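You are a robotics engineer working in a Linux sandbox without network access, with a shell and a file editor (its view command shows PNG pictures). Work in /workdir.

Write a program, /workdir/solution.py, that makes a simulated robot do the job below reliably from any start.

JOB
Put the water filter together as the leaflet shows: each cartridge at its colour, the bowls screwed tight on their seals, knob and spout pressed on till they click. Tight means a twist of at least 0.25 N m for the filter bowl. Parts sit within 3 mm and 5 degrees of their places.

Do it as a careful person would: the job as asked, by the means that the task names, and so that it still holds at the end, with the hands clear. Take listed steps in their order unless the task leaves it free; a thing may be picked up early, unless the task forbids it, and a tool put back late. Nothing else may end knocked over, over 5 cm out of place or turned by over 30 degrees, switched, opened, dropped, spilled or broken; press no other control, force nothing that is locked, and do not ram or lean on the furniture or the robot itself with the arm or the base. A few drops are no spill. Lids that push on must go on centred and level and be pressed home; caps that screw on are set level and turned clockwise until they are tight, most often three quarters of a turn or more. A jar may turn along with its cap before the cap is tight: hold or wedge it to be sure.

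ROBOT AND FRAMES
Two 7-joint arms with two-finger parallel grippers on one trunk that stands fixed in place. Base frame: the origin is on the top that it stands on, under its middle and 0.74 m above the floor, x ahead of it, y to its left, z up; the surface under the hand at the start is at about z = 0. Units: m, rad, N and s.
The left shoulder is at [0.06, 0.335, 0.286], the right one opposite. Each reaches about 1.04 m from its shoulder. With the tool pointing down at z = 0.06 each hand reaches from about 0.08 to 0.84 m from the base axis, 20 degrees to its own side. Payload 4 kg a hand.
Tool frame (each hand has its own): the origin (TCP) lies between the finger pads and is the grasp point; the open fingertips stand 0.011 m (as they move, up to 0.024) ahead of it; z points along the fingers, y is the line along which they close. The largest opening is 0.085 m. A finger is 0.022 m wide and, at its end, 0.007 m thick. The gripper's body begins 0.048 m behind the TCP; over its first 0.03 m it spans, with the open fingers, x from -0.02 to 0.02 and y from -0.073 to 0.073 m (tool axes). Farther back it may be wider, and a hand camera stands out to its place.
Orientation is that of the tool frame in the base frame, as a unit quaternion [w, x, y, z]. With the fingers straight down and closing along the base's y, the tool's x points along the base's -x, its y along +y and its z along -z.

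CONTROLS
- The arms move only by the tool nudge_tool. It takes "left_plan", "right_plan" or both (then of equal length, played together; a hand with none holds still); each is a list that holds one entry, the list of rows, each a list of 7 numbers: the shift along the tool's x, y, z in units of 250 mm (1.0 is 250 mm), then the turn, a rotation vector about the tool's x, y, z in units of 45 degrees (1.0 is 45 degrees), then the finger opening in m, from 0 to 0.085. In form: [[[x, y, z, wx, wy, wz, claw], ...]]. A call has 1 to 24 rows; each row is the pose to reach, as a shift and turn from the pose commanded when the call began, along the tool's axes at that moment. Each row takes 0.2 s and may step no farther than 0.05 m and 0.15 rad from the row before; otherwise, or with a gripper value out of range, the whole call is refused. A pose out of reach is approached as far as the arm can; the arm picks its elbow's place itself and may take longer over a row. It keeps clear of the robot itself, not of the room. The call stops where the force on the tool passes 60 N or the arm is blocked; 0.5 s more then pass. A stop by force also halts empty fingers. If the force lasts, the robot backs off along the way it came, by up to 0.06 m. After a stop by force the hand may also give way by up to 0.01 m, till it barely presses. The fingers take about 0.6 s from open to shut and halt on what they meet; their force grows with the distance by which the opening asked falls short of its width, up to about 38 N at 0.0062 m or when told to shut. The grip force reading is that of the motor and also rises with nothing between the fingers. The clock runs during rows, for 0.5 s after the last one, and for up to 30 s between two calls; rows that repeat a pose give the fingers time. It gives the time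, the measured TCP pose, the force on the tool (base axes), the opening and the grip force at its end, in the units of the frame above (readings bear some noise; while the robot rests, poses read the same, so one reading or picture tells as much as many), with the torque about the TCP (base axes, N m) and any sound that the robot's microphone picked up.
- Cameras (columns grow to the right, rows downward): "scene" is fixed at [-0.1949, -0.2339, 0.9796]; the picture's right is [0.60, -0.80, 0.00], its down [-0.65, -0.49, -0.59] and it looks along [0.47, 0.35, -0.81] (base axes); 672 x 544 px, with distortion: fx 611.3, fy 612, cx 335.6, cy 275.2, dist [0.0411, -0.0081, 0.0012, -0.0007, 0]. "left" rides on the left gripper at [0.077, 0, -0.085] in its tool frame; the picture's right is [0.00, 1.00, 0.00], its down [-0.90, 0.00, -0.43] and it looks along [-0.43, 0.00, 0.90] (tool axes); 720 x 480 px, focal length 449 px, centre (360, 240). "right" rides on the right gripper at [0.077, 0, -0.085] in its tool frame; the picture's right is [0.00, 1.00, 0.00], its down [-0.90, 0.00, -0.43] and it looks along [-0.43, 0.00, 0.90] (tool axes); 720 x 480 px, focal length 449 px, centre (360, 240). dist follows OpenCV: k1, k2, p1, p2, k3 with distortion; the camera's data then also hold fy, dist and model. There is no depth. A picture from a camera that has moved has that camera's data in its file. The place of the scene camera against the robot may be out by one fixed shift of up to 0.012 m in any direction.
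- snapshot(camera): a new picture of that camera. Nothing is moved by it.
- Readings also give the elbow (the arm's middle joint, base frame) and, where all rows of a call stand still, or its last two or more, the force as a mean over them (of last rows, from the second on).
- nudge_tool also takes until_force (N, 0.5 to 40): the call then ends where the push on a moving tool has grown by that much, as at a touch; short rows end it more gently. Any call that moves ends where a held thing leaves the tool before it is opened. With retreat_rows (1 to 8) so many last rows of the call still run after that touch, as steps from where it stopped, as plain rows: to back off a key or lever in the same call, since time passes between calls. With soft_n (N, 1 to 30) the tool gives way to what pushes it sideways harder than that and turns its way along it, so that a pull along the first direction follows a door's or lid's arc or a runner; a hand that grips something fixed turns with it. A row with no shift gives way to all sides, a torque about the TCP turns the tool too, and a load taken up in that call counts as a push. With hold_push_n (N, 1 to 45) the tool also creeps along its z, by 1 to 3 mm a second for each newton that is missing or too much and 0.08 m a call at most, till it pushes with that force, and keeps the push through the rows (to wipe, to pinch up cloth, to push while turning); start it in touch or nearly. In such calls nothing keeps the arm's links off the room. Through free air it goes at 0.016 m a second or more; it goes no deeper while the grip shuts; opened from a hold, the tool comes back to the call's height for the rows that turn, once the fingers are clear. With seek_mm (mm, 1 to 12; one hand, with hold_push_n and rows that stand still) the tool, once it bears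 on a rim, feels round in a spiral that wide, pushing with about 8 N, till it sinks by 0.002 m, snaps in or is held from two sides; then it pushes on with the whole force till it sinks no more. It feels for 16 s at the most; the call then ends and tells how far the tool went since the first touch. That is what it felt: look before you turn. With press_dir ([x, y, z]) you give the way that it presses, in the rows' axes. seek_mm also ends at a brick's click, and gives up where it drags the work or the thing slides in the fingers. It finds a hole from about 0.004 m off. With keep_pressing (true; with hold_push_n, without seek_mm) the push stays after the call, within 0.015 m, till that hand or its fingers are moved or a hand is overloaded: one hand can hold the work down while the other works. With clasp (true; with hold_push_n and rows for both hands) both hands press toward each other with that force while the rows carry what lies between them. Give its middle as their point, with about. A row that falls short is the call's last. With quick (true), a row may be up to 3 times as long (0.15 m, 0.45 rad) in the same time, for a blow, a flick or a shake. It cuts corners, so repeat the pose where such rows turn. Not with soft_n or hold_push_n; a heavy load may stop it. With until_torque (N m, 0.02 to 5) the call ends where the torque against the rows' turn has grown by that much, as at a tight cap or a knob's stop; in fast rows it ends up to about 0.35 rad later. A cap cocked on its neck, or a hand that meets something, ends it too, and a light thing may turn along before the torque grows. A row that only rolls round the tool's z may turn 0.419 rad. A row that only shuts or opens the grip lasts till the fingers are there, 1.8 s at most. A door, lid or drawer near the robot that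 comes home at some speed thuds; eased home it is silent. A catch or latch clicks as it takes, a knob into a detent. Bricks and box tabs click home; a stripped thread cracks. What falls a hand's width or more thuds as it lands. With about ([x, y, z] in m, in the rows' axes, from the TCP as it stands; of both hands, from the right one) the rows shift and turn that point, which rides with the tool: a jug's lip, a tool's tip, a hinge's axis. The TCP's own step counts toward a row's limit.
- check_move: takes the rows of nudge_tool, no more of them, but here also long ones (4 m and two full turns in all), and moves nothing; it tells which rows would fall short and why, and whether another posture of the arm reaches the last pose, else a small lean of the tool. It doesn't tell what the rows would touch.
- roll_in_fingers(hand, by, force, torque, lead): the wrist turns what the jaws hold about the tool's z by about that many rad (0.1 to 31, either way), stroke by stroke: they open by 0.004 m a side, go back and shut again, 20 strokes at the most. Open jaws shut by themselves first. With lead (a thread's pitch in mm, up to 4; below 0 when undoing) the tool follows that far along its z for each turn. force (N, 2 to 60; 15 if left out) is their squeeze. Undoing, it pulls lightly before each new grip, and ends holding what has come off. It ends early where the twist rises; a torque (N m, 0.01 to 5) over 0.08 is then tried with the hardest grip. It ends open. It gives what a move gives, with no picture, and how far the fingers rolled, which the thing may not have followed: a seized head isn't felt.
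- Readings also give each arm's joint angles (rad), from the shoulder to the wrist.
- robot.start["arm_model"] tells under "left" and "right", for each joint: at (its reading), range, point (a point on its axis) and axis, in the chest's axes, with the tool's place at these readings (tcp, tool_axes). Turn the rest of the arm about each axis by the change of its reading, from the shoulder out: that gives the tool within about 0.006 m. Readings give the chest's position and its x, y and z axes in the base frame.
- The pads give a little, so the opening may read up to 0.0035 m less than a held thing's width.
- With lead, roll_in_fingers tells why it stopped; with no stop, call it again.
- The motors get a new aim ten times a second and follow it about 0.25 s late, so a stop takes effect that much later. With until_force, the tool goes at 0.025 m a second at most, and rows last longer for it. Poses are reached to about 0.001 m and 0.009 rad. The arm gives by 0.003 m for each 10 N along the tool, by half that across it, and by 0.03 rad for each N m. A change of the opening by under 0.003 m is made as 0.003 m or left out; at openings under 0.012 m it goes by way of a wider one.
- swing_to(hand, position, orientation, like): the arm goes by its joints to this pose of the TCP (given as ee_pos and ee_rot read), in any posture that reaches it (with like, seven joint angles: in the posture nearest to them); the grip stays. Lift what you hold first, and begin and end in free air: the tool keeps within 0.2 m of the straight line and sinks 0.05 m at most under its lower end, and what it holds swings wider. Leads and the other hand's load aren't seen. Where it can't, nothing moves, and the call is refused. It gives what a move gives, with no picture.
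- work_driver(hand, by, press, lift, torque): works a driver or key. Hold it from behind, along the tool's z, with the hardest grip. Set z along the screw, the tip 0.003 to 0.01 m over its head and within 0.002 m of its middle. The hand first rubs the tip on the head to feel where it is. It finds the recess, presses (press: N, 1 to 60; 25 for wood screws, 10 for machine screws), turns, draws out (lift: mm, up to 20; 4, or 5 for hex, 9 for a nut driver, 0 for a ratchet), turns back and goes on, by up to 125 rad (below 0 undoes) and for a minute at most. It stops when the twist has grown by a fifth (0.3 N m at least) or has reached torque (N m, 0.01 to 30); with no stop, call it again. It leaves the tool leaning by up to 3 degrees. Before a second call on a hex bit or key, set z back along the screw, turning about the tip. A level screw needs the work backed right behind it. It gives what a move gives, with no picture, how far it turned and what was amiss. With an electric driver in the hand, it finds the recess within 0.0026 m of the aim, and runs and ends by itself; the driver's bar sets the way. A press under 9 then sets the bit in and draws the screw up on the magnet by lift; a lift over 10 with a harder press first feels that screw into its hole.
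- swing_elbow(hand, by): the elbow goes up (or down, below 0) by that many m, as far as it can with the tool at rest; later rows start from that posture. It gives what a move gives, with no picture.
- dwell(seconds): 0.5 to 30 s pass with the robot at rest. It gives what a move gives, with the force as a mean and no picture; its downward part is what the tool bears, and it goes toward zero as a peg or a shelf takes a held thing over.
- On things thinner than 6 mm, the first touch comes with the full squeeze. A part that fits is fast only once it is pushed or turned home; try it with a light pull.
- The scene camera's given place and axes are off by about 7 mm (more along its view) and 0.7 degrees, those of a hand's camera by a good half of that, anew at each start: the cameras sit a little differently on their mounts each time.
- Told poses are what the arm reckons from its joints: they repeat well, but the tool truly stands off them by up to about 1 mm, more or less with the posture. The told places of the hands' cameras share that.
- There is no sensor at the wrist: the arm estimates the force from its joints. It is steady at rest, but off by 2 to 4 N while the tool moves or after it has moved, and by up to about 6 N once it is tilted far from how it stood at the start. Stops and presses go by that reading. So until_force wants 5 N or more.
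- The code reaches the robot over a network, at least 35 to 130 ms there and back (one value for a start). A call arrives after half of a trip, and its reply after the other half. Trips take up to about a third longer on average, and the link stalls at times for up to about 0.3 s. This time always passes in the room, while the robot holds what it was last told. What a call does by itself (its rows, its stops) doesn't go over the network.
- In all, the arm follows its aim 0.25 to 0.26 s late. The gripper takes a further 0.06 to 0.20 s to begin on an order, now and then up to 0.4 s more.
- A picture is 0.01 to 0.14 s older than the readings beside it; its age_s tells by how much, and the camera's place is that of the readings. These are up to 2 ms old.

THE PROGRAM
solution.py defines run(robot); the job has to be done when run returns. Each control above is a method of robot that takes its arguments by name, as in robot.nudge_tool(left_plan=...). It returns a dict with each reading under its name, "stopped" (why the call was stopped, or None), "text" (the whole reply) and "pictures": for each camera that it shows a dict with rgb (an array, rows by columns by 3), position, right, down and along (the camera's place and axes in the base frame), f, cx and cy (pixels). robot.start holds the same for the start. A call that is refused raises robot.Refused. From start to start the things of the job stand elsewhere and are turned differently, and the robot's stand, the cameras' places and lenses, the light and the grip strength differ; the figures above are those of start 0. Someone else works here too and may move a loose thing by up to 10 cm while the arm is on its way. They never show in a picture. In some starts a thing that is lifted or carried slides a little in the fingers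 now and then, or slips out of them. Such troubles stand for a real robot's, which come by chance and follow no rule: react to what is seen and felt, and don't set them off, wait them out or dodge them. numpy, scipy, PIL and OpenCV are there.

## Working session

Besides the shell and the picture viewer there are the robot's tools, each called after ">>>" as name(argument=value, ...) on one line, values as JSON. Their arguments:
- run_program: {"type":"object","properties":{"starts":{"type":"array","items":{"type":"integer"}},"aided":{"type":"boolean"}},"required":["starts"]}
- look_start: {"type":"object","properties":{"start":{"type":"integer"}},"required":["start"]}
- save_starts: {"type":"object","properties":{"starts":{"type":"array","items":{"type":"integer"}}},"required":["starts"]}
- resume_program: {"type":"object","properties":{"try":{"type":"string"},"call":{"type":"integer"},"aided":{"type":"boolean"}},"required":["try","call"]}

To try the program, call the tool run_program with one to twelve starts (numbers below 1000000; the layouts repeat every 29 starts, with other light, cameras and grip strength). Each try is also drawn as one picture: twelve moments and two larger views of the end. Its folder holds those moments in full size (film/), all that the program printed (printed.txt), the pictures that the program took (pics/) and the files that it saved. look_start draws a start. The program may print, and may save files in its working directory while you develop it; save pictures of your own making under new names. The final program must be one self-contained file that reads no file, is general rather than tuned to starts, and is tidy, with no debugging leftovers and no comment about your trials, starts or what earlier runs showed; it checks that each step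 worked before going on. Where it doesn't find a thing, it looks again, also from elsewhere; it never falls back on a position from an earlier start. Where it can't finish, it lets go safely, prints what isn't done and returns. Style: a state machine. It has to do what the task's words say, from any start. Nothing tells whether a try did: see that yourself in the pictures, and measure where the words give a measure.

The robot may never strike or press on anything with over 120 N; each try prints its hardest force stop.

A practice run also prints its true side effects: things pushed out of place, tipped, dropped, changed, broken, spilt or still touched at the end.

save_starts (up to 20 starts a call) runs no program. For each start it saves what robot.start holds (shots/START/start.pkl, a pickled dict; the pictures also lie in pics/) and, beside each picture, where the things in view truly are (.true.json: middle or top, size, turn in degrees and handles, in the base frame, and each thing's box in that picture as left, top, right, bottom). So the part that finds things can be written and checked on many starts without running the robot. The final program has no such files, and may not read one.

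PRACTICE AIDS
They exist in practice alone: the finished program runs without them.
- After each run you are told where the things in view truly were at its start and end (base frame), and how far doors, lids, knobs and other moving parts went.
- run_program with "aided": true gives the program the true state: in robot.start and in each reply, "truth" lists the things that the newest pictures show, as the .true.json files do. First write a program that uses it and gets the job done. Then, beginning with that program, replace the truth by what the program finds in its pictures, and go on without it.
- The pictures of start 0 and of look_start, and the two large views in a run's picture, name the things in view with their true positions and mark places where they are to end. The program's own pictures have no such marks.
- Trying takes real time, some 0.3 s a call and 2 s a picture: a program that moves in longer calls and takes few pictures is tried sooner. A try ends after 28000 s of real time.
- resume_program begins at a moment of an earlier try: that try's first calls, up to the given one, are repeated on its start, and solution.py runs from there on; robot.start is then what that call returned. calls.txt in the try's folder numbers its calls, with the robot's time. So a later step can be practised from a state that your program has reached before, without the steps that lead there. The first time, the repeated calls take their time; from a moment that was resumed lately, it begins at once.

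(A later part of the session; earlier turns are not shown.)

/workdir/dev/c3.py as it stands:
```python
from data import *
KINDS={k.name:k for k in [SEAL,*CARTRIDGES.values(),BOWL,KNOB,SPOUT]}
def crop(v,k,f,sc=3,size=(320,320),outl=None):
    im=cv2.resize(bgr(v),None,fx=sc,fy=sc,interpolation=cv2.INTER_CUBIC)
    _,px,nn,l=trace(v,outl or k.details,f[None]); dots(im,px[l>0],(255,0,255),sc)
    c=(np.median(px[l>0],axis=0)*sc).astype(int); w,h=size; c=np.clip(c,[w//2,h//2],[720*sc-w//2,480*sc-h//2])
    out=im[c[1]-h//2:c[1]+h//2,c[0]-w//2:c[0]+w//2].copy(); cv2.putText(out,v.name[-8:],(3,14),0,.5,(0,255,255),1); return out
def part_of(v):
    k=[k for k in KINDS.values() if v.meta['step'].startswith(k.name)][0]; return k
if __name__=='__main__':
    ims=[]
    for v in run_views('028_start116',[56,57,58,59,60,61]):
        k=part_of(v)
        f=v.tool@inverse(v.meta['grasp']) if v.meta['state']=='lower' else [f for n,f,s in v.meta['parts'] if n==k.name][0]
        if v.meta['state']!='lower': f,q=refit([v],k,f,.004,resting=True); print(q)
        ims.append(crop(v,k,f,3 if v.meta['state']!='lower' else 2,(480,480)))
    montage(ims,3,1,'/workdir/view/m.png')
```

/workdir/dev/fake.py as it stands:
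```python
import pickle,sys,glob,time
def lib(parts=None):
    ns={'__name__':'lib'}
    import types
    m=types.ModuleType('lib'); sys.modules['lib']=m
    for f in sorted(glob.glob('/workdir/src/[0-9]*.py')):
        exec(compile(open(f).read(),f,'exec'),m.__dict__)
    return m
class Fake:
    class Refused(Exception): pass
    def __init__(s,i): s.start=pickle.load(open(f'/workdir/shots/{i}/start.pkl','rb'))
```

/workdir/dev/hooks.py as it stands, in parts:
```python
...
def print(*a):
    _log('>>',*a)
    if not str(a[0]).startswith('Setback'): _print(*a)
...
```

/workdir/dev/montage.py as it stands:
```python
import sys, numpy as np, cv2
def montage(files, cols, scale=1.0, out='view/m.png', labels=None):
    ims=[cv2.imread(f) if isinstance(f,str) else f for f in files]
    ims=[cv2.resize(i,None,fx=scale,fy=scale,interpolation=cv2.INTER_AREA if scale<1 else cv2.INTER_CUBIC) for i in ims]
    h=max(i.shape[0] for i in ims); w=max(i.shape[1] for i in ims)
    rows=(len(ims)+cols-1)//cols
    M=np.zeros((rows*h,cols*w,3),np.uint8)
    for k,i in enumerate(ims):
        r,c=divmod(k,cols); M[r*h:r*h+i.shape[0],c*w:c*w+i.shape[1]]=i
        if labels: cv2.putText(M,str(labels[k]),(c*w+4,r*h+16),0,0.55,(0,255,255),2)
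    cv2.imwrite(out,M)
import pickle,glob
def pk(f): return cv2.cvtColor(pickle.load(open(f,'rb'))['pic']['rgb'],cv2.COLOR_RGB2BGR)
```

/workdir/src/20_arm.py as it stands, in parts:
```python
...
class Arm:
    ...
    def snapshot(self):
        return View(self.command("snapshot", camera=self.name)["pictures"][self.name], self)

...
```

>>> run_program(starts=[406,407,408,409,410,411,412,413,414,415,416,417])

```text
start 406: the program ran to its end; ended at 1266 s after 568 calls; force stops 0; side effects: none; picture: runs/057_start406/film.png
truly, at the start (base frame, m): rubber seal middle [0.244, 0.319, 0.023], turned -87.0 degrees; white cartridge middle [0.452, 0.507, 0.052], turned -85.0 degrees; rubber seal middle [0.248, 0.24, 0.023], turned -87.0 degrees; green cartridge middle [0.326, 0.573, 0.052], turned 80.0 degrees; rubber seal middle [0.252, 0.16, 0.023], turned -87.0 degrees; black cartridge middle [0.177, 0.42, 0.052], turned -42.0 degrees; filter bowl middle [0.193, -0.097, 0.028], turned -83.0 degrees; filter bowl middle [0.413, -0.061, 0.028], turned 94.0 degrees; filter bowl middle [0.447, -0.258, 0.028], turned 146.0 degrees; spout middle [0.257, 0.055, 0.086], turned 3.0 degrees; tap knob middle [0.12, 0.05, 0.013], turned 103.0 degrees; leaflet middle [0.627, 0.27, 0.133], turned -97.0 degrees; parts board middle [0.249, 0.208, 0.016], turned -87.0 degrees
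truly, at the end (base frame, m): rubber seal middle [0.394, 0.328, 0.037], turned -62.0 degrees; white cartridge middle [0.395, 0.329, 0.086], turned -116.0 degrees; rubber seal middle [0.394, 0.24, 0.037], turned -82.0 degrees; green cartridge middle [0.395, 0.24, 0.086], turned 20.0 degrees; rubber seal middle [0.394, 0.153, 0.037], turned -90.0 degrees; black cartridge middle [0.395, 0.152, 0.086], turned -10.0 degrees; filter bowl middle [0.395, 0.24, 0.093], turned 159.0 degrees; filter bowl middle [0.395, 0.328, 0.093], turned 146.0 degrees; filter bowl middle [0.395, 0.152, 0.093], turned -148.0 degrees; spout middle [0.385, 0.064, 0.111], turned -88.0 degrees; tap knob middle [0.368, 0.065, 0.055], turned 66.0 degrees
Setback in bring: the part slipped out of the left hand.
The water filter is put together.

start 407: the program ran to its end; ended at 1104 s after 520 calls; force stops 0; side effects: none; picture: runs/057_start407/film.png
truly, at the start (base frame, m): rubber seal middle [0.261, 0.2, 0.023], turned -100.0 degrees; white cartridge middle [0.448, 0.344, 0.052], turned 166.0 degrees; rubber seal middle [0.247, 0.121, 0.023], turned -100.0 degrees; green cartridge middle [0.421, 0.448, 0.052], turned -64.0 degrees; rubber seal middle [0.234, 0.042, 0.023], turned -100.0 degrees; black cartridge middle [0.338, 0.38, 0.052], turned -111.0 degrees; filter bowl middle [0.242, -0.243, 0.028], turned -123.0 degrees; filter bowl middle [0.529, -0.096, 0.028], turned -104.0 degrees; filter bowl middle [0.424, -0.234, 0.028], turned -99.0 degrees; spout middle [0.216, -0.061, 0.086], turned -10.0 degrees; tap knob middle [0.119, -0.104, 0.013], turned -70.0 degrees; parts board middle [0.242, 0.09, 0.016], turned -100.0 degrees; leaflet middle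 [0.637, 0.226, 0.133], turned -98.0 degrees
truly, at the end (base frame, m): rubber seal middle [0.394, 0.229, 0.037], turned -88.0 degrees; white cartridge middle [0.395, 0.228, 0.086], turned 143.0 degrees; rubber seal middle [0.394, 0.14, 0.037], turned -109.0 degrees; green cartridge middle [0.394, 0.14, 0.086], turned -104.0 degrees; rubber seal middle [0.394, 0.052, 0.037], turned -99.0 degrees; black cartridge middle [0.394, 0.052, 0.086], turned -157.0 degrees; filter bowl middle [0.395, 0.052, 0.093], turned 124.0 degrees; filter bowl middle [0.395, 0.228, 0.093], turned 147.0 degrees; filter bowl middle [0.395, 0.14, 0.093], turned 149.0 degrees; spout middle [0.385, -0.035, 0.111], turned -90.0 degrees; tap knob middle [0.368, -0.035, 0.055], turned 8.0 degrees
The water filter is put together.

start 408: the program ran to its end; ended at 1289 s after 621 calls; force stops 0; side effects: none; picture: runs/057_start408/film.png
truly, at the start (base frame, m): rubber seal middle [0.237, 0.281, 0.023], turned -99.0 degrees; white cartridge middle [0.369, 0.466, 0.052], turned -106.0 degrees; rubber seal middle [0.224, 0.202, 0.023], turned -99.0 degrees; green cartridge middle [0.449, 0.367, 0.052], turned -94.0 degrees; rubber seal middle [0.212, 0.123, 0.023], turned -99.0 degrees; black cartridge middle [0.283, 0.43, 0.052], turned -21.0 degrees; filter bowl middle [0.271, -0.188, 0.028], turned -39.0 degrees; filter bowl middle [0.538, -0.117, 0.028], turned 99.0 degrees; filter bowl middle [0.438, -0.242, 0.028], turned -37.0 degrees; spout middle [0.196, 0.02, 0.086], turned -9.0 degrees; tap knob middle [0.205, -0.09, 0.013], turned -5.0 degrees; leaflet middle [0.648, 0.191, 0.133], turned -83.0 degrees; parts board middle [0.219, 0.17, 0.016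], turned -99.0 degrees
truly, at the end (base frame, m): rubber seal middle [0.395, 0.277, 0.037], turned -33.0 degrees; white cartridge middle [0.395, 0.278, 0.086], turned -136.0 degrees; rubber seal middle [0.394, 0.19, 0.037], turned -90.0 degrees; green cartridge middle [0.394, 0.19, 0.086], turned -124.0 degrees; rubber seal middle [0.394, 0.102, 0.037], turned -90.0 degrees; black cartridge middle [0.395, 0.103, 0.086], turned -80.0 degrees; filter bowl middle [0.395, 0.19, 0.093], turned 101.0 degrees; filter bowl middle [0.395, 0.278, 0.093], turned -2.0 degrees; filter bowl middle [0.395, 0.102, 0.093], turned 162.0 degrees; spout middle [0.385, 0.015, 0.111], turned -90.0 degrees; tap knob middle [0.368, 0.015, 0.055], turned 90.0 degrees
Setback in bring: the part slipped out of the left hand.
Setback in check: the knob does not sit right.
The water filter is put together.

start 409: the program ran to its end; ended at 1178 s after 536 calls; force stops 0; side effects: none; picture: runs/057_start409/film.png
truly, at the start (base frame, m): rubber seal middle [0.292, 0.28, 0.023], turned -94.0 degrees; white cartridge middle [0.496, 0.353, 0.052], turned 177.0 degrees; rubber seal middle [0.286, 0.201, 0.023], turned -94.0 degrees; green cartridge middle [0.418, 0.454, 0.052], turned -77.0 degrees; rubber seal middle [0.28, 0.121, 0.023], turned -94.0 degrees; black cartridge middle [0.269, 0.413, 0.052], turned -76.0 degrees; filter bowl middle [0.153, 0.013, 0.028], turned 107.0 degrees; filter bowl middle [0.339, -0.086, 0.054], turned -117.0 degrees; filter bowl middle [0.253, -0.19, 0.028], turned -80.0 degrees; spout middle [0.272, 0.017, 0.086], turned -4.0 degrees; tap knob middle [0.191, 0.088, 0.013], turned 166.0 degrees; leaflet middle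 [0.654, 0.239, 0.133], turned -87.0 degrees; parts board middle [0.284, 0.169, 0.016], turned -94.0 degrees
truly, at the end (base frame, m): rubber seal middle [0.395, 0.277, 0.037], turned 121.0 degrees; white cartridge middle [0.395, 0.279, 0.086], turned 165.0 degrees; rubber seal middle [0.395, 0.189, 0.037], turned -137.0 degrees; green cartridge middle [0.395, 0.191, 0.086], turned -126.0 degrees; rubber seal middle [0.395, 0.101, 0.037], turned -139.0 degrees; black cartridge middle [0.395, 0.102, 0.086], turned -4.0 degrees; filter bowl middle [0.395, 0.278, 0.093], turned 12.0 degrees; filter bowl middle [0.395, 0.19, 0.093], turned -92.0 degrees; filter bowl middle [0.395, 0.102, 0.093], turned 128.0 degrees; spout middle [0.385, 0.015, 0.111], turned -89.0 degrees; tap knob middle [0.368, 0.015, 0.055], turned 146.0 degrees
The water filter is put together.

start 410: the program ran to its end; ended at 1171 s after 566 calls; force stops 0; side effects: none; picture: runs/057_start410/film.png
truly, at the start (base frame, m): rubber seal middle [0.255, 0.221, 0.023], turned -87.0 degrees; white cartridge middle [0.52, 0.372, 0.052], turned 16.0 degrees; rubber seal middle [0.26, 0.141, 0.023], turned -87.0 degrees; green cartridge middle [0.303, 0.307, 0.052], turned 174.0 degrees; rubber seal middle [0.264, 0.061, 0.023], turned -87.0 degrees; black cartridge middle [0.26, 0.366, 0.052], turned 123.0 degrees; filter bowl middle [0.12, -0.209, 0.028], turned 136.0 degrees; filter bowl middle [0.407, -0.248, 0.028], turned -108.0 degrees; filter bowl middle [0.461, -0.369, 0.028], turned 42.0 degrees; spout middle [0.27, -0.043, 0.086], turned 3.0 degrees; tap knob middle [0.307, -0.206, 0.013], turned 106.0 degrees; leaflet middle [0.603, 0.069, 0.133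], turned -97.0 degrees; parts board middle [0.262, 0.109, 0.016], turned -87.0 degrees
truly, at the end (base frame, m): rubber seal middle [0.395, 0.002, 0.037], turned -96.0 degrees; white cartridge middle [0.396, 0.178, 0.086], turned -15.0 degrees; rubber seal middle [0.395, 0.178, 0.037], turned -121.0 degrees; green cartridge middle [0.395, 0.09, 0.086], turned -130.0 degrees; rubber seal middle [0.395, 0.089, 0.037], turned -138.0 degrees; black cartridge middle [0.395, 0.003, 0.086], turned -157.0 degrees; filter bowl middle [0.395, 0.09, 0.093], turned 156.0 degrees; filter bowl middle [0.395, 0.178, 0.093], turned 147.0 degrees; filter bowl middle [0.395, 0.002, 0.093], turned -149.0 degrees; spout middle [0.385, -0.086, 0.111], turned -88.0 degrees; tap knob middle [0.368, -0.085, 0.055], turned 104.0 degrees
The water filter is put together.

start 411: the program ran to its end; ended at 1130 s after 522 calls; force stops 0; side effects: none; picture: runs/057_start411/film.png
truly, at the start (base frame, m): rubber seal middle [0.271, 0.286, 0.023], turned -95.0 degrees; white cartridge middle [0.505, 0.273, 0.052], turned 111.0 degrees; rubber seal middle [0.264, 0.207, 0.023], turned -95.0 degrees; green cartridge middle [0.37, 0.518, 0.052], turned -95.0 degrees; rubber seal middle [0.257, 0.127, 0.023], turned -95.0 degrees; black cartridge middle [0.352, 0.343, 0.052], turned -20.0 degrees; filter bowl middle [0.167, -0.168, 0.028], turned 8.0 degrees; filter bowl middle [0.485, -0.14, 0.028], turned -33.0 degrees; filter bowl middle [0.341, -0.212, 0.028], turned -72.0 degrees; spout middle [0.248, 0.023, 0.086], turned -5.0 degrees; tap knob middle [0.282, -0.074, 0.013], turned -175.0 degrees; parts board middle [0.261, 0.175, 0.016], turned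 -95.0 degrees; leaflet middle [0.665, 0.073, 0.133], turned -88.0 degrees
truly, at the end (base frame, m): rubber seal middle [0.395, 0.053, 0.037], turned -106.0 degrees; white cartridge middle [0.395, 0.228, 0.086], turned 100.0 degrees; rubber seal middle [0.395, 0.228, 0.037], turned -137.0 degrees; green cartridge middle [0.394, 0.14, 0.086], turned -150.0 degrees; rubber seal middle [0.395, 0.139, 0.037], turned -129.0 degrees; black cartridge middle [0.395, 0.052, 0.086], turned -63.0 degrees; filter bowl middle [0.395, 0.052, 0.093], turned 129.0 degrees; filter bowl middle [0.395, 0.228, 0.093], turned -14.0 degrees; filter bowl middle [0.395, 0.14, 0.093], turned 152.0 degrees; spout middle [0.385, -0.036, 0.111], turned -88.0 degrees; tap knob middle [0.368, -0.035, 0.055], turned -165.0 degrees
The water filter is put together.

start 412: the program ran to its end; ended at 1150 s after 526 calls; force stops 0; side effects: none; picture: runs/057_start412/film.png
truly, at the start (base frame, m): rubber seal middle [0.19, 0.288, 0.023], turned -85.0 degrees; white cartridge middle [0.322, 0.459, 0.052], turned 26.0 degrees; rubber seal middle [0.197, 0.208, 0.023], turned -85.0 degrees; green cartridge middle [0.392, 0.544, 0.052], turned -153.0 degrees; rubber seal middle [0.205, 0.128, 0.023], turned -85.0 degrees; black cartridge middle [0.241, 0.379, 0.052], turned 33.0 degrees; filter bowl middle [0.07, -0.171, 0.028], turned 171.0 degrees; filter bowl middle [0.437, -0.146, 0.028], turned 107.0 degrees; filter bowl middle [0.498, -0.262, 0.028], turned -174.0 degrees; spout middle [0.215, 0.024, 0.086], turned 5.0 degrees; tap knob middle [0.099, 0.01, 0.013], turned 119.0 degrees; leaflet middle [0.568, 0.175, 0.133], turned -78.0 degrees;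 parts board middle [0.2, 0.176, 0.016], turned -85.0 degrees
truly, at the end (base frame, m): rubber seal middle [0.345, 0.052, 0.037], turned -100.0 degrees; green cartridge middle [0.344, 0.14, 0.086], turned 138.0 degrees; rubber seal middle [0.344, 0.14, 0.037], turned -71.0 degrees; black cartridge middle [0.344, 0.052, 0.086], turned 68.0 degrees; filter bowl middle [0.345, 0.14, 0.093], turned -179.0 degrees; filter bowl middle [0.345, 0.052, 0.093], turned -141.0 degrees; spout middle [0.335, -0.035, 0.111], turned -89.0 degrees; tap knob middle [0.318, -0.035, 0.055], turned 26.0 degrees
The water filter is put together.

start 413: the program ran to its end; ended at 1166 s after 540 calls; force stops 0; side effects: none; picture: runs/057_start413/film.png
truly, at the start (base frame, m): rubber seal middle [0.199, 0.261, 0.023], turned -73.0 degrees; white cartridge middle [0.377, 0.329, 0.052], turned -126.0 degrees; rubber seal middle [0.223, 0.185, 0.023], turned -73.0 degrees; green cartridge middle [0.306, 0.456, 0.052], turned -162.0 degrees; rubber seal middle [0.246, 0.108, 0.023], turned -73.0 degrees; black cartridge middle [0.107, 0.252, 0.052], turned -118.0 degrees; filter bowl middle [0.525, -0.271, 0.028], turned 55.0 degrees; filter bowl middle [0.39, -0.273, 0.028], turned -12.0 degrees; spout middle [0.277, 0.009, 0.086], turned 17.0 degrees; tap knob middle [0.181, -0.068, 0.013], turned -82.0 degrees; leaflet middle [0.629, 0.124, 0.133], turned -79.0 degrees; parts board middle [0.232, 0.154, 0.016], turned -73.0 degrees
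truly, at the end (base frame, m): rubber seal middle [0.394, 0.052, 0.037], turned -84.0 degrees; green cartridge middle [0.396, 0.14, 0.086], turned 152.0 degrees; rubber seal middle [0.394, 0.14, 0.037], turned -75.0 degrees; black cartridge middle [0.395, 0.053, 0.086], turned -154.0 degrees; filter bowl middle [0.395, 0.052, 0.093], turned -150.0 degrees; filter bowl middle [0.395, 0.14, 0.093], turned -175.0 degrees; spout middle [0.385, -0.035, 0.111], turned -90.0 degrees; tap knob middle [0.368, -0.035, 0.055], turned -65.0 degrees
The water filter is put together.

start 414: the program ran to its end; ended at 1139 s after 524 calls; force stops 0; side effects: none; picture: runs/057_start414/film.png
truly, at the start (base frame, m): rubber seal middle [0.214, 0.263, 0.023], turned -85.0 degrees; white cartridge middle [0.383, 0.316, 0.052], turned -134.0 degrees; rubber seal middle [0.221, 0.184, 0.023], turned -85.0 degrees; green cartridge middle [0.409, 0.404, 0.052], turned 55.0 degrees; rubber seal middle [0.229, 0.104, 0.023], turned -85.0 degrees; black cartridge middle [0.31, 0.386, 0.052], turned 16.0 degrees; filter bowl middle [0.266, -0.226, 0.028], turned -54.0 degrees; filter bowl middle [0.467, -0.219, 0.028], turned -97.0 degrees; filter bowl middle [0.364, -0.365, 0.028], turned -116.0 degrees; spout middle [0.238, 0.0, 0.086], turned 5.0 degrees; tap knob middle [0.287, -0.044, 0.013], turned -3.0 degrees; leaflet middle [0.598, 0.138, 0.133], turned -78.0 degrees; parts board middle [0.224, 0.152, 0.016], turned -85.0 degrees
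truly, at the end (base frame, m): rubber seal middle [0.394, 0.052, 0.037], turned -92.0 degrees; white cartridge middle [0.394, 0.228, 0.086], turned -149.0 degrees; rubber seal middle [0.395, 0.229, 0.037], turned -74.0 degrees; green cartridge middle [0.395, 0.14, 0.086], turned 13.0 degrees; rubber seal middle [0.394, 0.14, 0.037], turned -91.0 degrees; black cartridge middle [0.395, 0.053, 0.086], turned 58.0 degrees; filter bowl middle [0.395, 0.14, 0.093], turned 123.0 degrees; filter bowl middle [0.395, 0.228, 0.093], turned 145.0 degrees; filter bowl middle [0.395, 0.052, 0.093], turned 146.0 degrees; spout middle [0.385, -0.035, 0.111], turned -91.0 degrees; tap knob middle [0.368, -0.035, 0.055], turned -69.0 degrees
The water filter is put together.

start 415: the program ran to its end; ended at 1145 s after 525 calls; force stops 0; side effects: none; picture: runs/057_start415/film.png
truly, at the start (base frame, m): rubber seal middle [0.255, 0.276, 0.023], turned -90.0 degrees; white cartridge middle [0.612, 0.362, 0.052], turned -112.0 degrees; rubber seal middle [0.255, 0.196, 0.023], turned -90.0 degrees; green cartridge middle [0.461, 0.436, 0.052], turned -164.0 degrees; rubber seal middle [0.256, 0.116, 0.023], turned -90.0 degrees; black cartridge middle [0.279, 0.388, 0.052], turned 0.0 degrees; filter bowl middle [0.15, -0.103, 0.028], turned 130.0 degrees; filter bowl middle [0.399, -0.17, 0.028], turned -57.0 degrees; filter bowl middle [0.394, -0.346, 0.028], turned -2.0 degrees; spout middle [0.256, 0.012, 0.086], turned 0.0 degrees; tap knob middle [0.251, -0.147, 0.013], turned -50.0 degrees; leaflet middle [0.647, 0.103, 0.133], turned -86.0 degrees; parts board middle [0.256, 0.164, 0.016], turned -90.0 degrees
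truly, at the end (base frame, m): rubber seal middle [0.394, 0.052, 0.037], turned -109.0 degrees; white cartridge middle [0.395, 0.227, 0.086], turned -169.0 degrees; rubber seal middle [0.394, 0.228, 0.037], turned -87.0 degrees; green cartridge middle [0.394, 0.14, 0.086], turned 153.0 degrees; rubber seal middle [0.396, 0.139, 0.037], turned -134.0 degrees; black cartridge middle [0.395, 0.052, 0.086], turned 81.0 degrees; filter bowl middle [0.395, 0.14, 0.093], turned 86.0 degrees; filter bowl middle [0.395, 0.228, 0.093], turned -48.0 degrees; filter bowl middle [0.395, 0.052, 0.093], turned -155.0 degrees; spout middle [0.385, -0.037, 0.111], turned -87.0 degrees; tap knob middle [0.368, -0.035, 0.055], turned -31.0 degrees
The water filter is put together.

start 416: the program ran to its end; ended at 1240 s after 613 calls; force stops 0; side effects: none; picture: runs/057_start416/film.png
truly, at the start (base frame, m): rubber seal middle [0.23, 0.405, 0.023], turned -102.0 degrees; white cartridge middle [0.465, 0.551, 0.052], turned -169.0 degrees; rubber seal middle [0.214, 0.327, 0.023], turned -102.0 degrees; green cartridge middle [0.262, 0.571, 0.052], turned 123.0 degrees; rubber seal middle [0.198, 0.249, 0.023], turned -102.0 degrees; black cartridge middle [0.354, 0.477, 0.052], turned -3.0 degrees; filter bowl middle [0.284, -0.051, 0.028], turned -167.0 degrees; filter bowl middle [0.417, 0.009, 0.028], turned 139.0 degrees; filter bowl middle [0.283, -0.21, 0.028], turned 158.0 degrees; spout middle [0.177, 0.146, 0.086], turned -12.0 degrees; tap knob middle [0.126, 0.06, 0.013], turned -144.0 degrees; leaflet middle [0.592, 0.136, 0.133], turned -90.0 degrees; parts board middle [0.207, 0.296, 0.016], turned -102.0 degrees
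truly, at the end (base frame, m): rubber seal middle [0.344, 0.152, 0.037], turned -117.0 degrees; white cartridge middle [0.346, 0.328, 0.086], turned 156.0 degrees; rubber seal middle [0.344, 0.328, 0.037], turned -40.0 degrees; green cartridge middle [0.344, 0.24, 0.086], turned 64.0 degrees; rubber seal middle [0.344, 0.24, 0.037], turned -90.0 degrees; black cartridge middle [0.344, 0.152, 0.086], turned -63.0 degrees; filter bowl middle [0.345, 0.24, 0.093], turned 173.0 degrees; filter bowl middle [0.345, 0.328, 0.093], turned -18.0 degrees; filter bowl middle [0.345, 0.152, 0.093], turned -148.0 degrees; spout middle [0.335, 0.065, 0.111], turned -90.0 degrees; tap knob middle [0.318, 0.065, 0.055], turned 160.0 degrees
Setback in lower: the bowl does not go down into its place.
The water filter is put together.

start 417: the program ran to its end; ended at 1117 s after 529 calls; force stops 0; side effects: none; picture: runs/057_start417/film.png
truly, at the start (base frame, m): rubber seal middle [0.209, 0.298, 0.023], turned -90.0 degrees; white cartridge middle [0.325, 0.389, 0.052], turned 162.0 degrees; rubber seal middle [0.209, 0.218, 0.023], turned -90.0 degrees; green cartridge middle [0.397, 0.516, 0.052], turned 84.0 degrees; rubber seal middle [0.209, 0.138, 0.023], turned -90.0 degrees; black cartridge middle [0.211, 0.443, 0.052], turned 120.0 degrees; filter bowl middle [0.242, -0.136, 0.028], turned 130.0 degrees; filter bowl middle [0.458, -0.264, 0.028], turned 42.0 degrees; filter bowl middle [0.281, -0.275, 0.028], turned 117.0 degrees; spout middle [0.209, 0.034, 0.086], turned 0.0 degrees; tap knob middle [0.258, -0.045, 0.013], turned -63.0 degrees; leaflet middle [0.571, 0.075, 0.133], turned -95.0 degrees; parts board middle [0.209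, 0.186, 0.016], turned -90.0 degrees
truly, at the end (base frame, m): rubber seal middle [0.345, 0.051, 0.037], turned -104.0 degrees; white cartridge middle [0.345, 0.228, 0.086], turned 129.0 degrees; rubber seal middle [0.344, 0.229, 0.037], turned -90.0 degrees; green cartridge middle [0.345, 0.139, 0.086], turned 23.0 degrees; rubber seal middle [0.344, 0.14, 0.037], turned -86.0 degrees; black cartridge middle [0.345, 0.051, 0.086], turned 122.0 degrees; filter bowl middle [0.345, 0.228, 0.093], turned -46.0 degrees; filter bowl middle [0.345, 0.14, 0.093], turned -168.0 degrees; filter bowl middle [0.345, 0.052, 0.093], turned -154.0 degrees; spout middle [0.335, -0.035, 0.111], turned -90.0 degrees; tap knob middle [0.318, -0.035, 0.055], turned -44.0 degrees
The water filter is put together.
```

View /workdir/runs/057_start412/film.png

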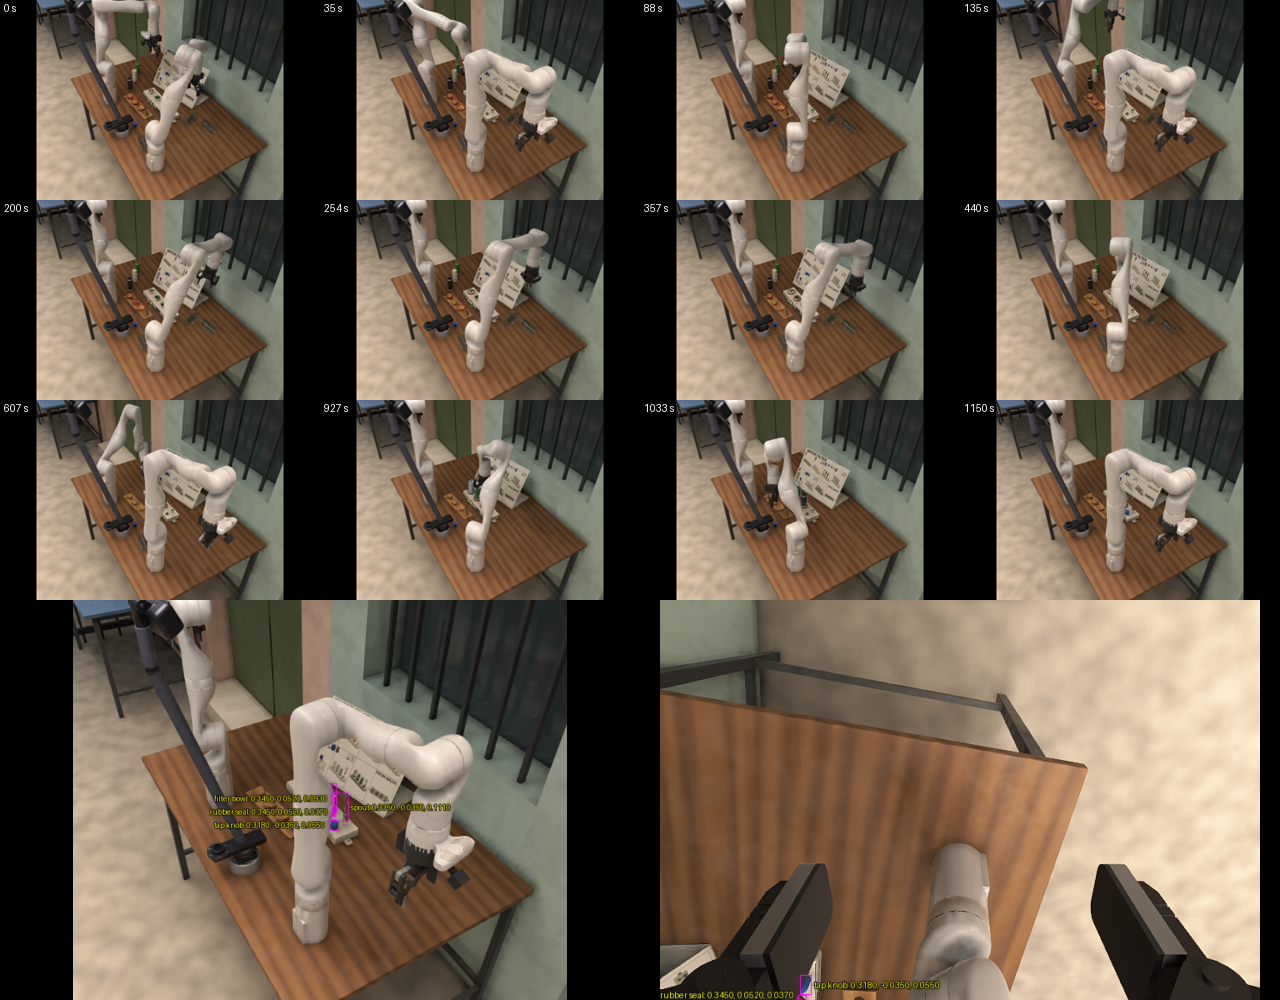

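```bash
cd /workdir; cat dev/c6.py; for s in 406 408 412 413 416; do echo $s $(ls runs/057_start$s/pics/*.png | wc -l) $(ls runs/057_start$s/pics/*.png | tail -4 | xargs -n1 basename); done; cat runs/057_start416/printed.txt
```

```text
from c3 import *
ims=[]
for a in sys.argv[1:]:
    d,ii=a.split(':')
    for v in run_views(d,[int(i) for i in ii.split(',')]):
        im=bgr(v); cv2.putText(im,v.name[-8:]+' '+v.meta['state'],(3,18),0,.6,(0,255,255),2); ims.append(im)
montage(ims,3 if len(ims)>4 else 2,0.7 if len(ims)>4 else 1,'/workdir/view/m.png')
406 85 588_left.png 592_left.png 600_right.png 618_left.png
408 96 643_right.png 647_right.png 653_left.png 669_left.png
412 81 551_right.png 555_right.png 558_left.png 576_right.png
413 84 567_right.png 571_right.png 574_left.png 589_right.png
416 93 643_right.png 647_right.png 650_left.png 664_left.png
Setback in lower: the bowl does not go down into its place.
The water filter is put together.
```

```bash
cd /workdir && cat > dev/lastpics.py <<'EOF'
import sys,glob,cv2,numpy as np
ims=[]
for a in sys.argv[1:]:
    d,ii=a.split(':'); fs=sorted(glob.glob('/workdir/runs/%s/pics/*.png'%d))
    for i in ii.split(','):
        im=cv2.imread(fs[int(i)]); im=cv2.resize(im,(720,480)); cv2.putText(im,d[-3:]+' '+i+' '+fs[int(i)].split('/')[-1],(3,20),0,.7,(0,255,255),2); ims.append(im)
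n=3 if len(ims)>4 else 2
while len(ims)%n: ims.append(0*ims[0])
m=np.vstack([np.hstack(ims[i:i+n]) for i in range(0,len(ims),n)])
if n==3: m=cv2.resize(m,None,fx=.7,fy=.7,interpolation=cv2.INTER_AREA)
cv2.imwrite('/workdir/view/m.png',m)
EOF
python dev/lastpics.py 057_start412:-1,-2,-7 057_start413:-1,-2,-7
```

```text
(no output)
```

View /workdir/view/m.png

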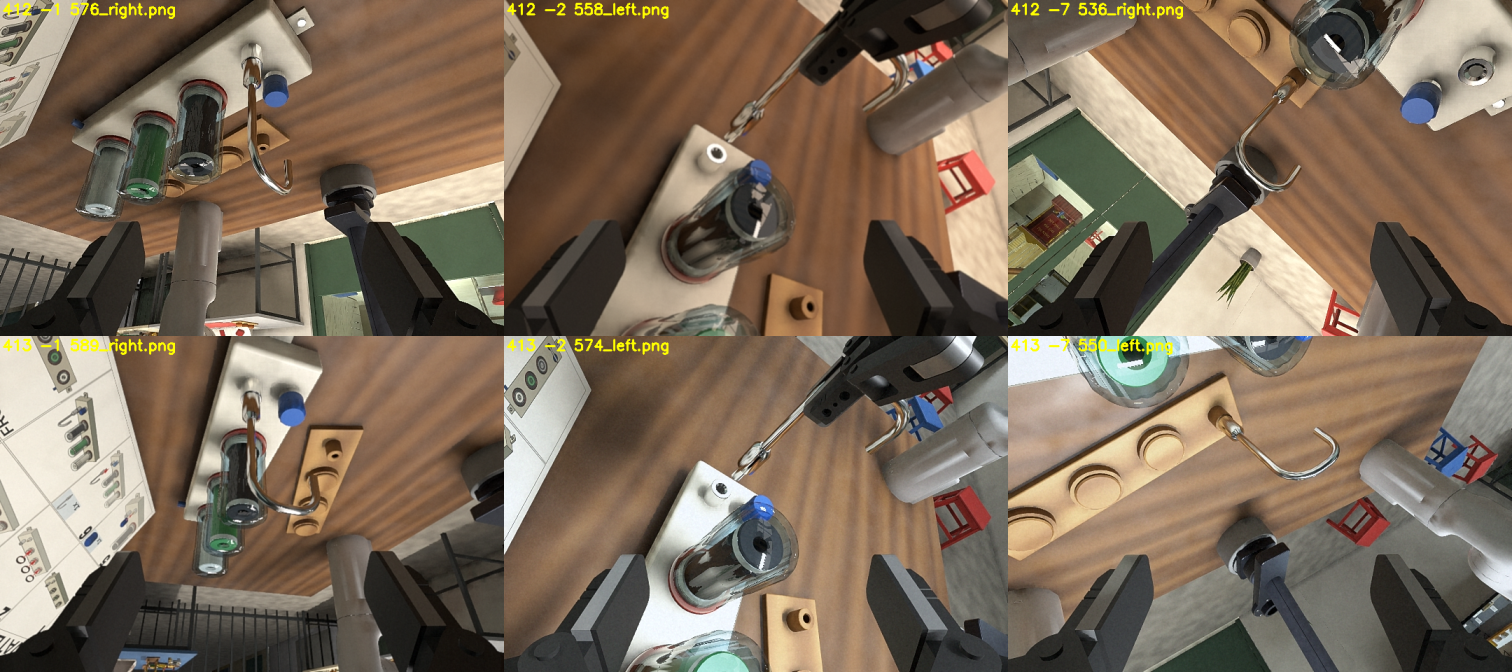

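```bash
cd /workdir && ls runs/057_start416/pics/*.png | xargs -n1 basename | cat -n | awk '{printf "%d:%s ",$1-1,$2}' ; echo; grep -n roll_in runs/057_start416/calls.txt; echo; ls runs/057_start408/pics/*.png | xargs -n1 basename | cat -n | awk '{printf "%d:%s ",$1-1,$2}'; grep -n roll_in runs/057_start408/calls.txt; head -c 600 runs/057_start416/pics/650_left.json
```

```text
0:000_left.png 1:000_right.png 2:000_scene.png 3:005_left.png 4:010_right.png 5:015_left.png 6:022_left.png 7:025_left.png 8:033_right.png 9:037_right.png 10:041_right.png 11:046_right.png 12:050_right.png 13:053_right.png 14:063_left.png 15:066_left.png 16:069_left.png 17:075_left.png 18:079_left.png 19:082_left.png 20:090_right.png 21:111_left.png 22:114_left.png 23:124_right.png 24:132_right.png 25:150_left.png 26:153_left.png 27:156_left.png 28:165_right.png 29:187_left.png 30:190_left.png 31:199_right.png 32:207_right.png 33:222_left.png 34:225_left.png 35:229_left.png 36:236_right.png 37:257_left.png 38:260_left.png 39:267_right.png 40:276_right.png 41:291_left.png 42:294_left.png 43:297_left.png 44:300_left.png 45:310_left.png 46:319_left.png 47:322_left.png 48:325_left.png 49:329_left.png 50:336_left.png 51:345_left.png 52:348_left.png 53:351_left.png 54:355_left.png 55:364_left.png 56:373_left.png 57:376_left.png 58:380_left.png 59:383_left.png 60:392_left.png 61:399_left.png 62:404_right.png 63:411_left.png 64:414_right.png 65:421_left.png 66:424_right.png 67:446_left.png 68:449_left.png 69:452_left.png 70:455_left.png 71:460_left.png 72:467_left.png 73:495_left.png 74:498_left.png 75:504_right.png 76:516_right.png 77:540_right.png 78:543_right.png 79:546_right.png 80:555_right.png 81:578_right.png 82:581_right.png 83:586_right.png 84:595_right.png 85:610_left.png 86:624_left.png 87:627_left.png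 88:635_right.png 89:643_right.png 90:647_right.png 91:650_left.png 92:664_left.png 
436:436 753.3 s roll_in_fingers
437:437 794.2 s roll_in_fingers
481:481 917.1 s roll_in_fingers
482:482 957.5 s roll_in_fingers
518:518 1061.3 s roll_in_fingers
519:519 1101.5 s roll_in_fingers

0:000_left.png 1:000_right.png 2:000_scene.png 3:005_left.png 4:010_right.png 5:016_left.png 6:022_left.png 7:025_left.png 8:033_right.png 9:036_right.png 10:040_right.png 11:044_right.png 12:048_right.png 13:051_right.png 14:054_right.png 15:057_right.png 16:066_left.png 17:069_left.png 18:072_left.png 19:077_left.png 20:080_left.png 21:083_left.png 22:092_right.png 23:111_left.png 24:114_left.png 25:122_right.png 26:132_right.png 27:147_left.png 28:150_left.png 29:153_left.png 30:156_left.png 31:163_right.png 32:184_left.png 33:187_left.png 34:195_right.png 35:206_right.png 36:220_left.png 37:223_left.png 38:226_left.png 39:234_right.png 40:253_left.png 41:257_left.png 42:264_right.png 43:275_right.png 44:289_left.png 45:292_left.png 46:295_left.png 47:298_left.png 48:301_left.png 49:311_left.png 50:320_left.png 51:323_left.png 52:326_left.png 53:329_left.png 54:337_left.png 55:345_left.png 56:348_left.png 57:351_left.png 58:354_left.png 59:362_left.png 60:370_left.png 61:373_left.png 62:376_left.png 63:381_left.png 64:392_left.png 65:417_left.png 66:420_left.png 67:425_right.png 68:434_right.png 69:462_right.png 70:465_right.png 71:469_right.png 72:480_right.png 73:507_right.png 74:510_right.png 75:517_left.png 76:531_left.png 77:534_left.png 78:540_left.png 79:543_left.png 80:550_right.png 81:553_right.png 82:559_left.png 83:568_left.png 84:583_right.png 85:586_right.png 86:593_left.png 87:602_left.png 88:616_right.png 89:629_right.png 90:631_right.png 91:634_right.png 92:643_right.png 93:647_right.png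 94:653_left.png 95:669_left.png 365:365 657.3 s roll_in_fingers
366:366 698.2 s roll_in_fingers
407:407 816.9 s roll_in_fingers
408:408 866.9 s roll_in_fingers
449:449 975.6 s roll_in_fingers
450:450 1017.5 s roll_in_fingers
{"position": [0.4255, 0.2578, 0.2979], "right": [-0.8165, -0.2246, 0.532], "down": [-0.4879, 0.7611, -0.4275], "along": [-0.3088, -0.6086, -0.731], "f": 448.7, "cx": 360.0, "cy": 240.0, "age_s": 0.047}
```

```bash
cd /workdir && python dev/lastpics.py 057_start416:57,58,59,60,61,62,63,64,66; sed -n 378,436p runs/057_start416/calls.txt | tr '\n' ';'
```

```text
378 618.2 s nudge_tool;379 618.3 s snapshot;380 618.5 s check_move;381 619.3 s nudge_tool;382 619.4 s snapshot;383 620.7 s nudge_tool;384 621.5 s nudge_tool;385 622.2 s nudge_tool;386 624.0 s nudge_tool;387 624.8 s nudge_tool;388 625.6 s nudge_tool;389 626.4 s nudge_tool;390 626.5 s check_move;391 628.5 s nudge_tool;392 631.7 s nudge_tool;393 633.3 s nudge_tool;394 634.7 s nudge_tool;395 634.8 s check_move;396 636.2 s nudge_tool;397 637.0 s nudge_tool;398 637.3 s check_move;399 641.5 s nudge_tool;400 645.4 s nudge_tool;401 645.5 s check_move;402 649.3 s nudge_tool;403 649.4 s snapshot;404 649.7 s check_move;405 652.9 s nudge_tool;406 653.0 s snapshot;407 656.8 s check_move;408 658.4 s nudge_tool;409 658.5 s snapshot;410 658.9 s check_move;411 661.5 s nudge_tool;412 661.6 s snapshot;413 664.1 s check_move;414 667.5 s nudge_tool;415 670.9 s nudge_tool;416 671.0 s snapshot;417 671.9 s nudge_tool;418 675.2 s nudge_tool;419 676.4 s nudge_tool;420 677.8 s nudge_tool;421 680.7 s swing_to;422 682.4 s nudge_tool;423 682.5 s snapshot;424 683.6 s nudge_tool;425 684.4 s nudge_tool;426 685.2 s nudge_tool;427 688.8 s nudge_tool;428 692.0 s nudge_tool;429 693.0 s nudge_tool;430 695.0 s nudge_tool;431 695.2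 s check_move;432 698.2 s nudge_tool;433 700.4 s nudge_tool;434 701.5 s nudge_tool;435 702.7 s nudge_tool;436 753.3 s roll_in_fingers;
```

View /workdir/view/m.png

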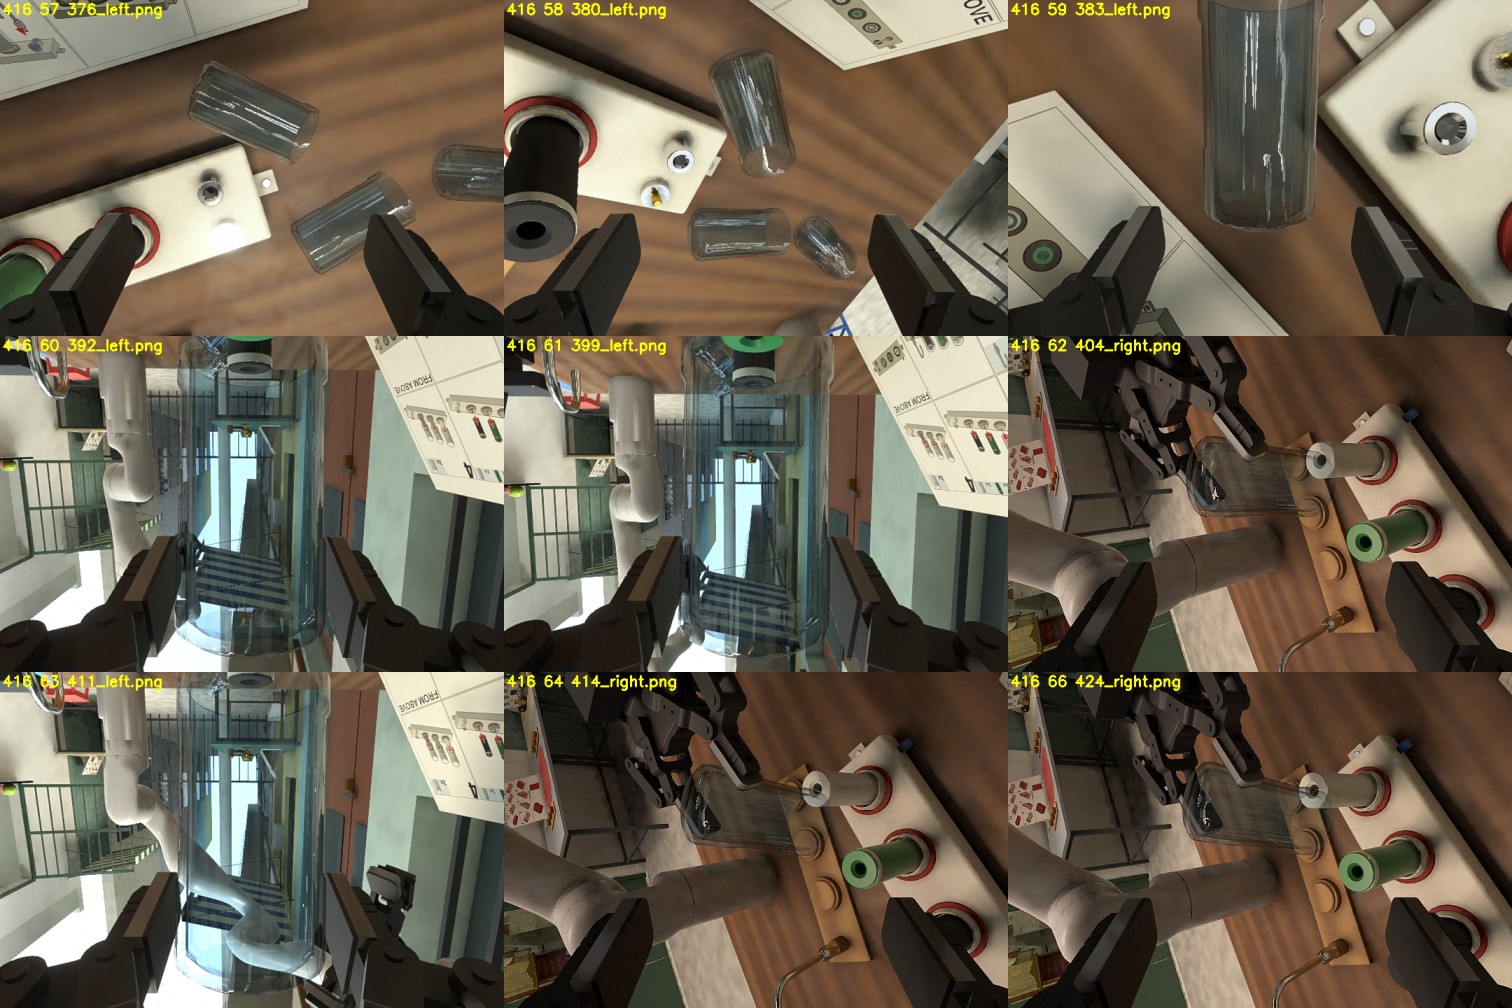

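```bash
cd /workdir && cat dev/data.py dev/c3.py | head -90; cat dev/base.py | head -30; grep -n snapshot runs/057_start416/calls.txt | sed -n 52,68p | tr '\n' ';'
```

```text
import sys,glob,pickle,os,time; sys.path.insert(0,'/workdir/dev')
from fake import lib,Fake
from montage import montage
m=lib(); globals().update({k:v for k,v in m.__dict__.items() if not k.startswith('__')})
def rig_of(start):
    class R: 
        class Refused(Exception): pass
    r=R(); r.start=start; return Rig(r)
def rig_for(d):
    n=int(d.rstrip('/').split('start')[-1]); f=d+'/start.pkl'
    return rig_of(pickle.load(open(f if os.path.exists(f) else '/workdir/shots/%d/start.pkl'%(n%29),'rb')))
def load(rig,f):
    D=pickle.load(open(f,'rb')); hand='left' if f[-7]=='l' else 'right'
    rig.reading={**rig.reading,**D['last']}
    v=View(D['pic'],rig.arms[hand]); v.truth=D.get('truth') or []; v.raw=D['pic']['rgb']; v.name=f.split('/')[-1][:-4]
    return v
def bgr(v): return cv2.cvtColor(v.raw,cv2.COLOR_RGB2BGR)
def layers(v,solids=()):
    L=v.layers; im=np.zeros(v.raw.shape,np.float32)
    for k,c in (('red',(0,0,255)),('green',(0,255,0)),('blue',(255,0,0)),('grey',(130,130,130))): im+=L[k][...,None]*np.array(c,np.float32)
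    c=v.clear(solids); im[c==0]=im[c==0]*.5+np.array([70,0,70]); return np.clip(im,0,255).astype(np.uint8)
def dots(im,uv,col=(255,0,255),sc=1):
    for u in np.reshape(uv,(-1,2)):
        if np.all(np.abs(u)<5000): cv2.circle(im,(int(round((u[0]+.5)*sc-.5)),int(round((u[1]+.5)*sc-.5))),0 if sc==1 else 1,col,-1)
    return im
def run_views(d,which=None):
    """views of a logged try, with the final lenses"""
    d=glob.glob('/workdir/runs/'+d+'*')[0]; r=rig_for(d); M=pickle.load(open(d+'/meta.pkl','rb'))
    files=sorted([f for f in glob.glob(d+'/pics/*.png') if not os.path.basename(f).startswith('000_')],key=lambda f:int(os.path.basename(f).split('_')[0]))
    assert len(files)>=len(M),(len(files),len(M))
    for x in M: r.arms[x['hand']].lens=x['lens']
    for i,(x,f) in enumerate(zip(M,files)):
        if which is None or (which(x) if callable(which) else i in which):
            r.reading={**r.reading,**x['last']}; rgb=cv2.cvtColor(cv2.imread(f),cv2.COLOR_BGR2RGB)
            v=View({**x['pic'],'rgb':rgb},r.arms[x['hand']]); v.raw=rgb; v.truth=x['truth']; v.meta=x; v.name='%s#%d'%(d.split('/')[-1],i); v.index=i
            yield v
from data import *
KINDS={k.name:k for k in [SEAL,*CARTRIDGES.values(),BOWL,KNOB,SPOUT]}
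def crop(v,k,f,sc=3,size=(320,320),outl=None):
    im=cv2.resize(bgr(v),None,fx=sc,fy=sc,interpolation=cv2.INTER_CUBIC)
    _,px,nn,l=trace(v,outl or k.details,f[None]); dots(im,px[l>0],(255,0,255),sc)
    c=(np.median(px[l>0],axis=0)*sc).astype(int); w,h=size; c=np.clip(c,[w//2,h//2],[720*sc-w//2,480*sc-h//2])
    out=im[c[1]-h//2:c[1]+h//2,c[0]-w//2:c[0]+w//2].copy(); cv2.putText(out,v.name[-8:],(3,14),0,.5,(0,255,255),1); return out
def part_of(v):
    k=[k for k in KINDS.values() if v.meta['step'].startswith(k.name)][0]; return k
if __name__=='__main__':
    ims=[]
    for v in run_views('028_start116',[56,57,58,59,60,61]):
        k=part_of(v)
        f=v.tool@inverse(v.meta['grasp']) if v.meta['state']=='lower' else [f for n,f,s in v.meta['parts'] if n==k.name][0]
        if v.meta['state']!='lower': f,q=refit([v],k,f,.004,resting=True); print(q)
        ims.append(crop(v,k,f,3 if v.meta['state']!='lower' else 2,(480,480)))
    montage(ims,3,1,'/workdir/view/m.png')
import numpy as np, pickle, time
from scipy.spatial.transform import Rotation as Rot
def Rq(q): return Rot.from_quat([q[1],q[2],q[3],q[0]]).as_matrix()
def qR(R):
    x,y,z,w=Rot.from_matrix(R).as_quat(); return [float(w),float(x),float(y),float(z)]
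def rv(R): return Rot.from_matrix(R).as_rotvec()
def Rv(v): return Rot.from_rotvec(v).as_matrix()
def Rz(a): return Rv([0,0,a])
DOWN=np.diag([-1.,1.,-1.])
CAM_P=np.array([0.077,0,-0.085]); 
CAM_R=np.array([[0,1,0],[-0.9026,0,-0.4305],[-0.4305,0,0.9026]]).T
def unit(v): v=np.asarray(v,float); return v/np.linalg.norm(v)
class Rig:
    def __init__(s,robot):
        s.r=robot; s.last=robot.start; s.claw={'left':0.085,'right':0.085}; s.log=[]
    def pose(s,h): return np.array(s.last[h+'_ee_pos']),Rq(s.last[h+'_ee_rot'])
    def take(s,r):
        if 'left_ee_pos' in r: s.last=r
        return r
    def rows(s,h,p,R,step=0.045,turn=0.14):
        p0,R0=s.pose(h); d=R0.T@(np.asarray(p)-p0); w=rv(R0.T@R)
        n=int(max(1,np.ceil(np.linalg.norm(d)/step),np.ceil(np.linalg.norm(w)/turn)))
        return d,w,n
    def move(s,h,p,R=None,claw=None,step=0.045,turn=0.14,**kw):
        if claw is not None: s.claw[h]=claw
        if R is None: R=s.pose(h)[1]
        for _ in range(6):
            d,w,n=s.rows(h,p,R,step,turn); m=min(n,24)
            rows=[[*(d*(k+1)/n/0.25),*(w*(k+1)/n/(np.pi/4)),s.claw[h]] for k in range(m)]
            r=s.take(s.r.nudge_tool(**{h+'_plan':[[[float(x) for x in q] for q in rows]]},**kw))
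315:315 540.6 s snapshot;324:324 552.8 s snapshot;333:333 562.7 s snapshot;336:336 564.6 s snapshot;339:339 567.1 s snapshot;342:342 575.0 s snapshot;351:351 589.4 s snapshot;358:358 595.3 s snapshot;362:362 603.8 s snapshot;369:369 610.5 s snapshot;372:372 612.4 s snapshot;379:379 618.3 s snapshot;382:382 619.4 s snapshot;403:403 649.4 s snapshot;406:406 653.0 s snapshot;409:409 658.5 s snapshot;412:412 661.6 s snapshot;
```

```bash
cd /workdir && cp solution.py /workdir/dev/final_057.py && cat > solution.py <<'EOF'
import pickle
def run(robot):
    s={k:v for k,v in robot.start.items() if k not in('pictures','text')}
    p=robot.snapshot(camera='left'); q=robot.snapshot(camera='scene')
    pickle.dump((s,p,q.get('truth')),open('m.pkl','wb'))
    print({k:v for k,v in s.items() if k.startswith('left')})
    for t in p['truth']+q['truth']:
        if 'bowl' in t['name'] or 'white' in t['name']: print(t)
EOF
```

```text
(no output)
```

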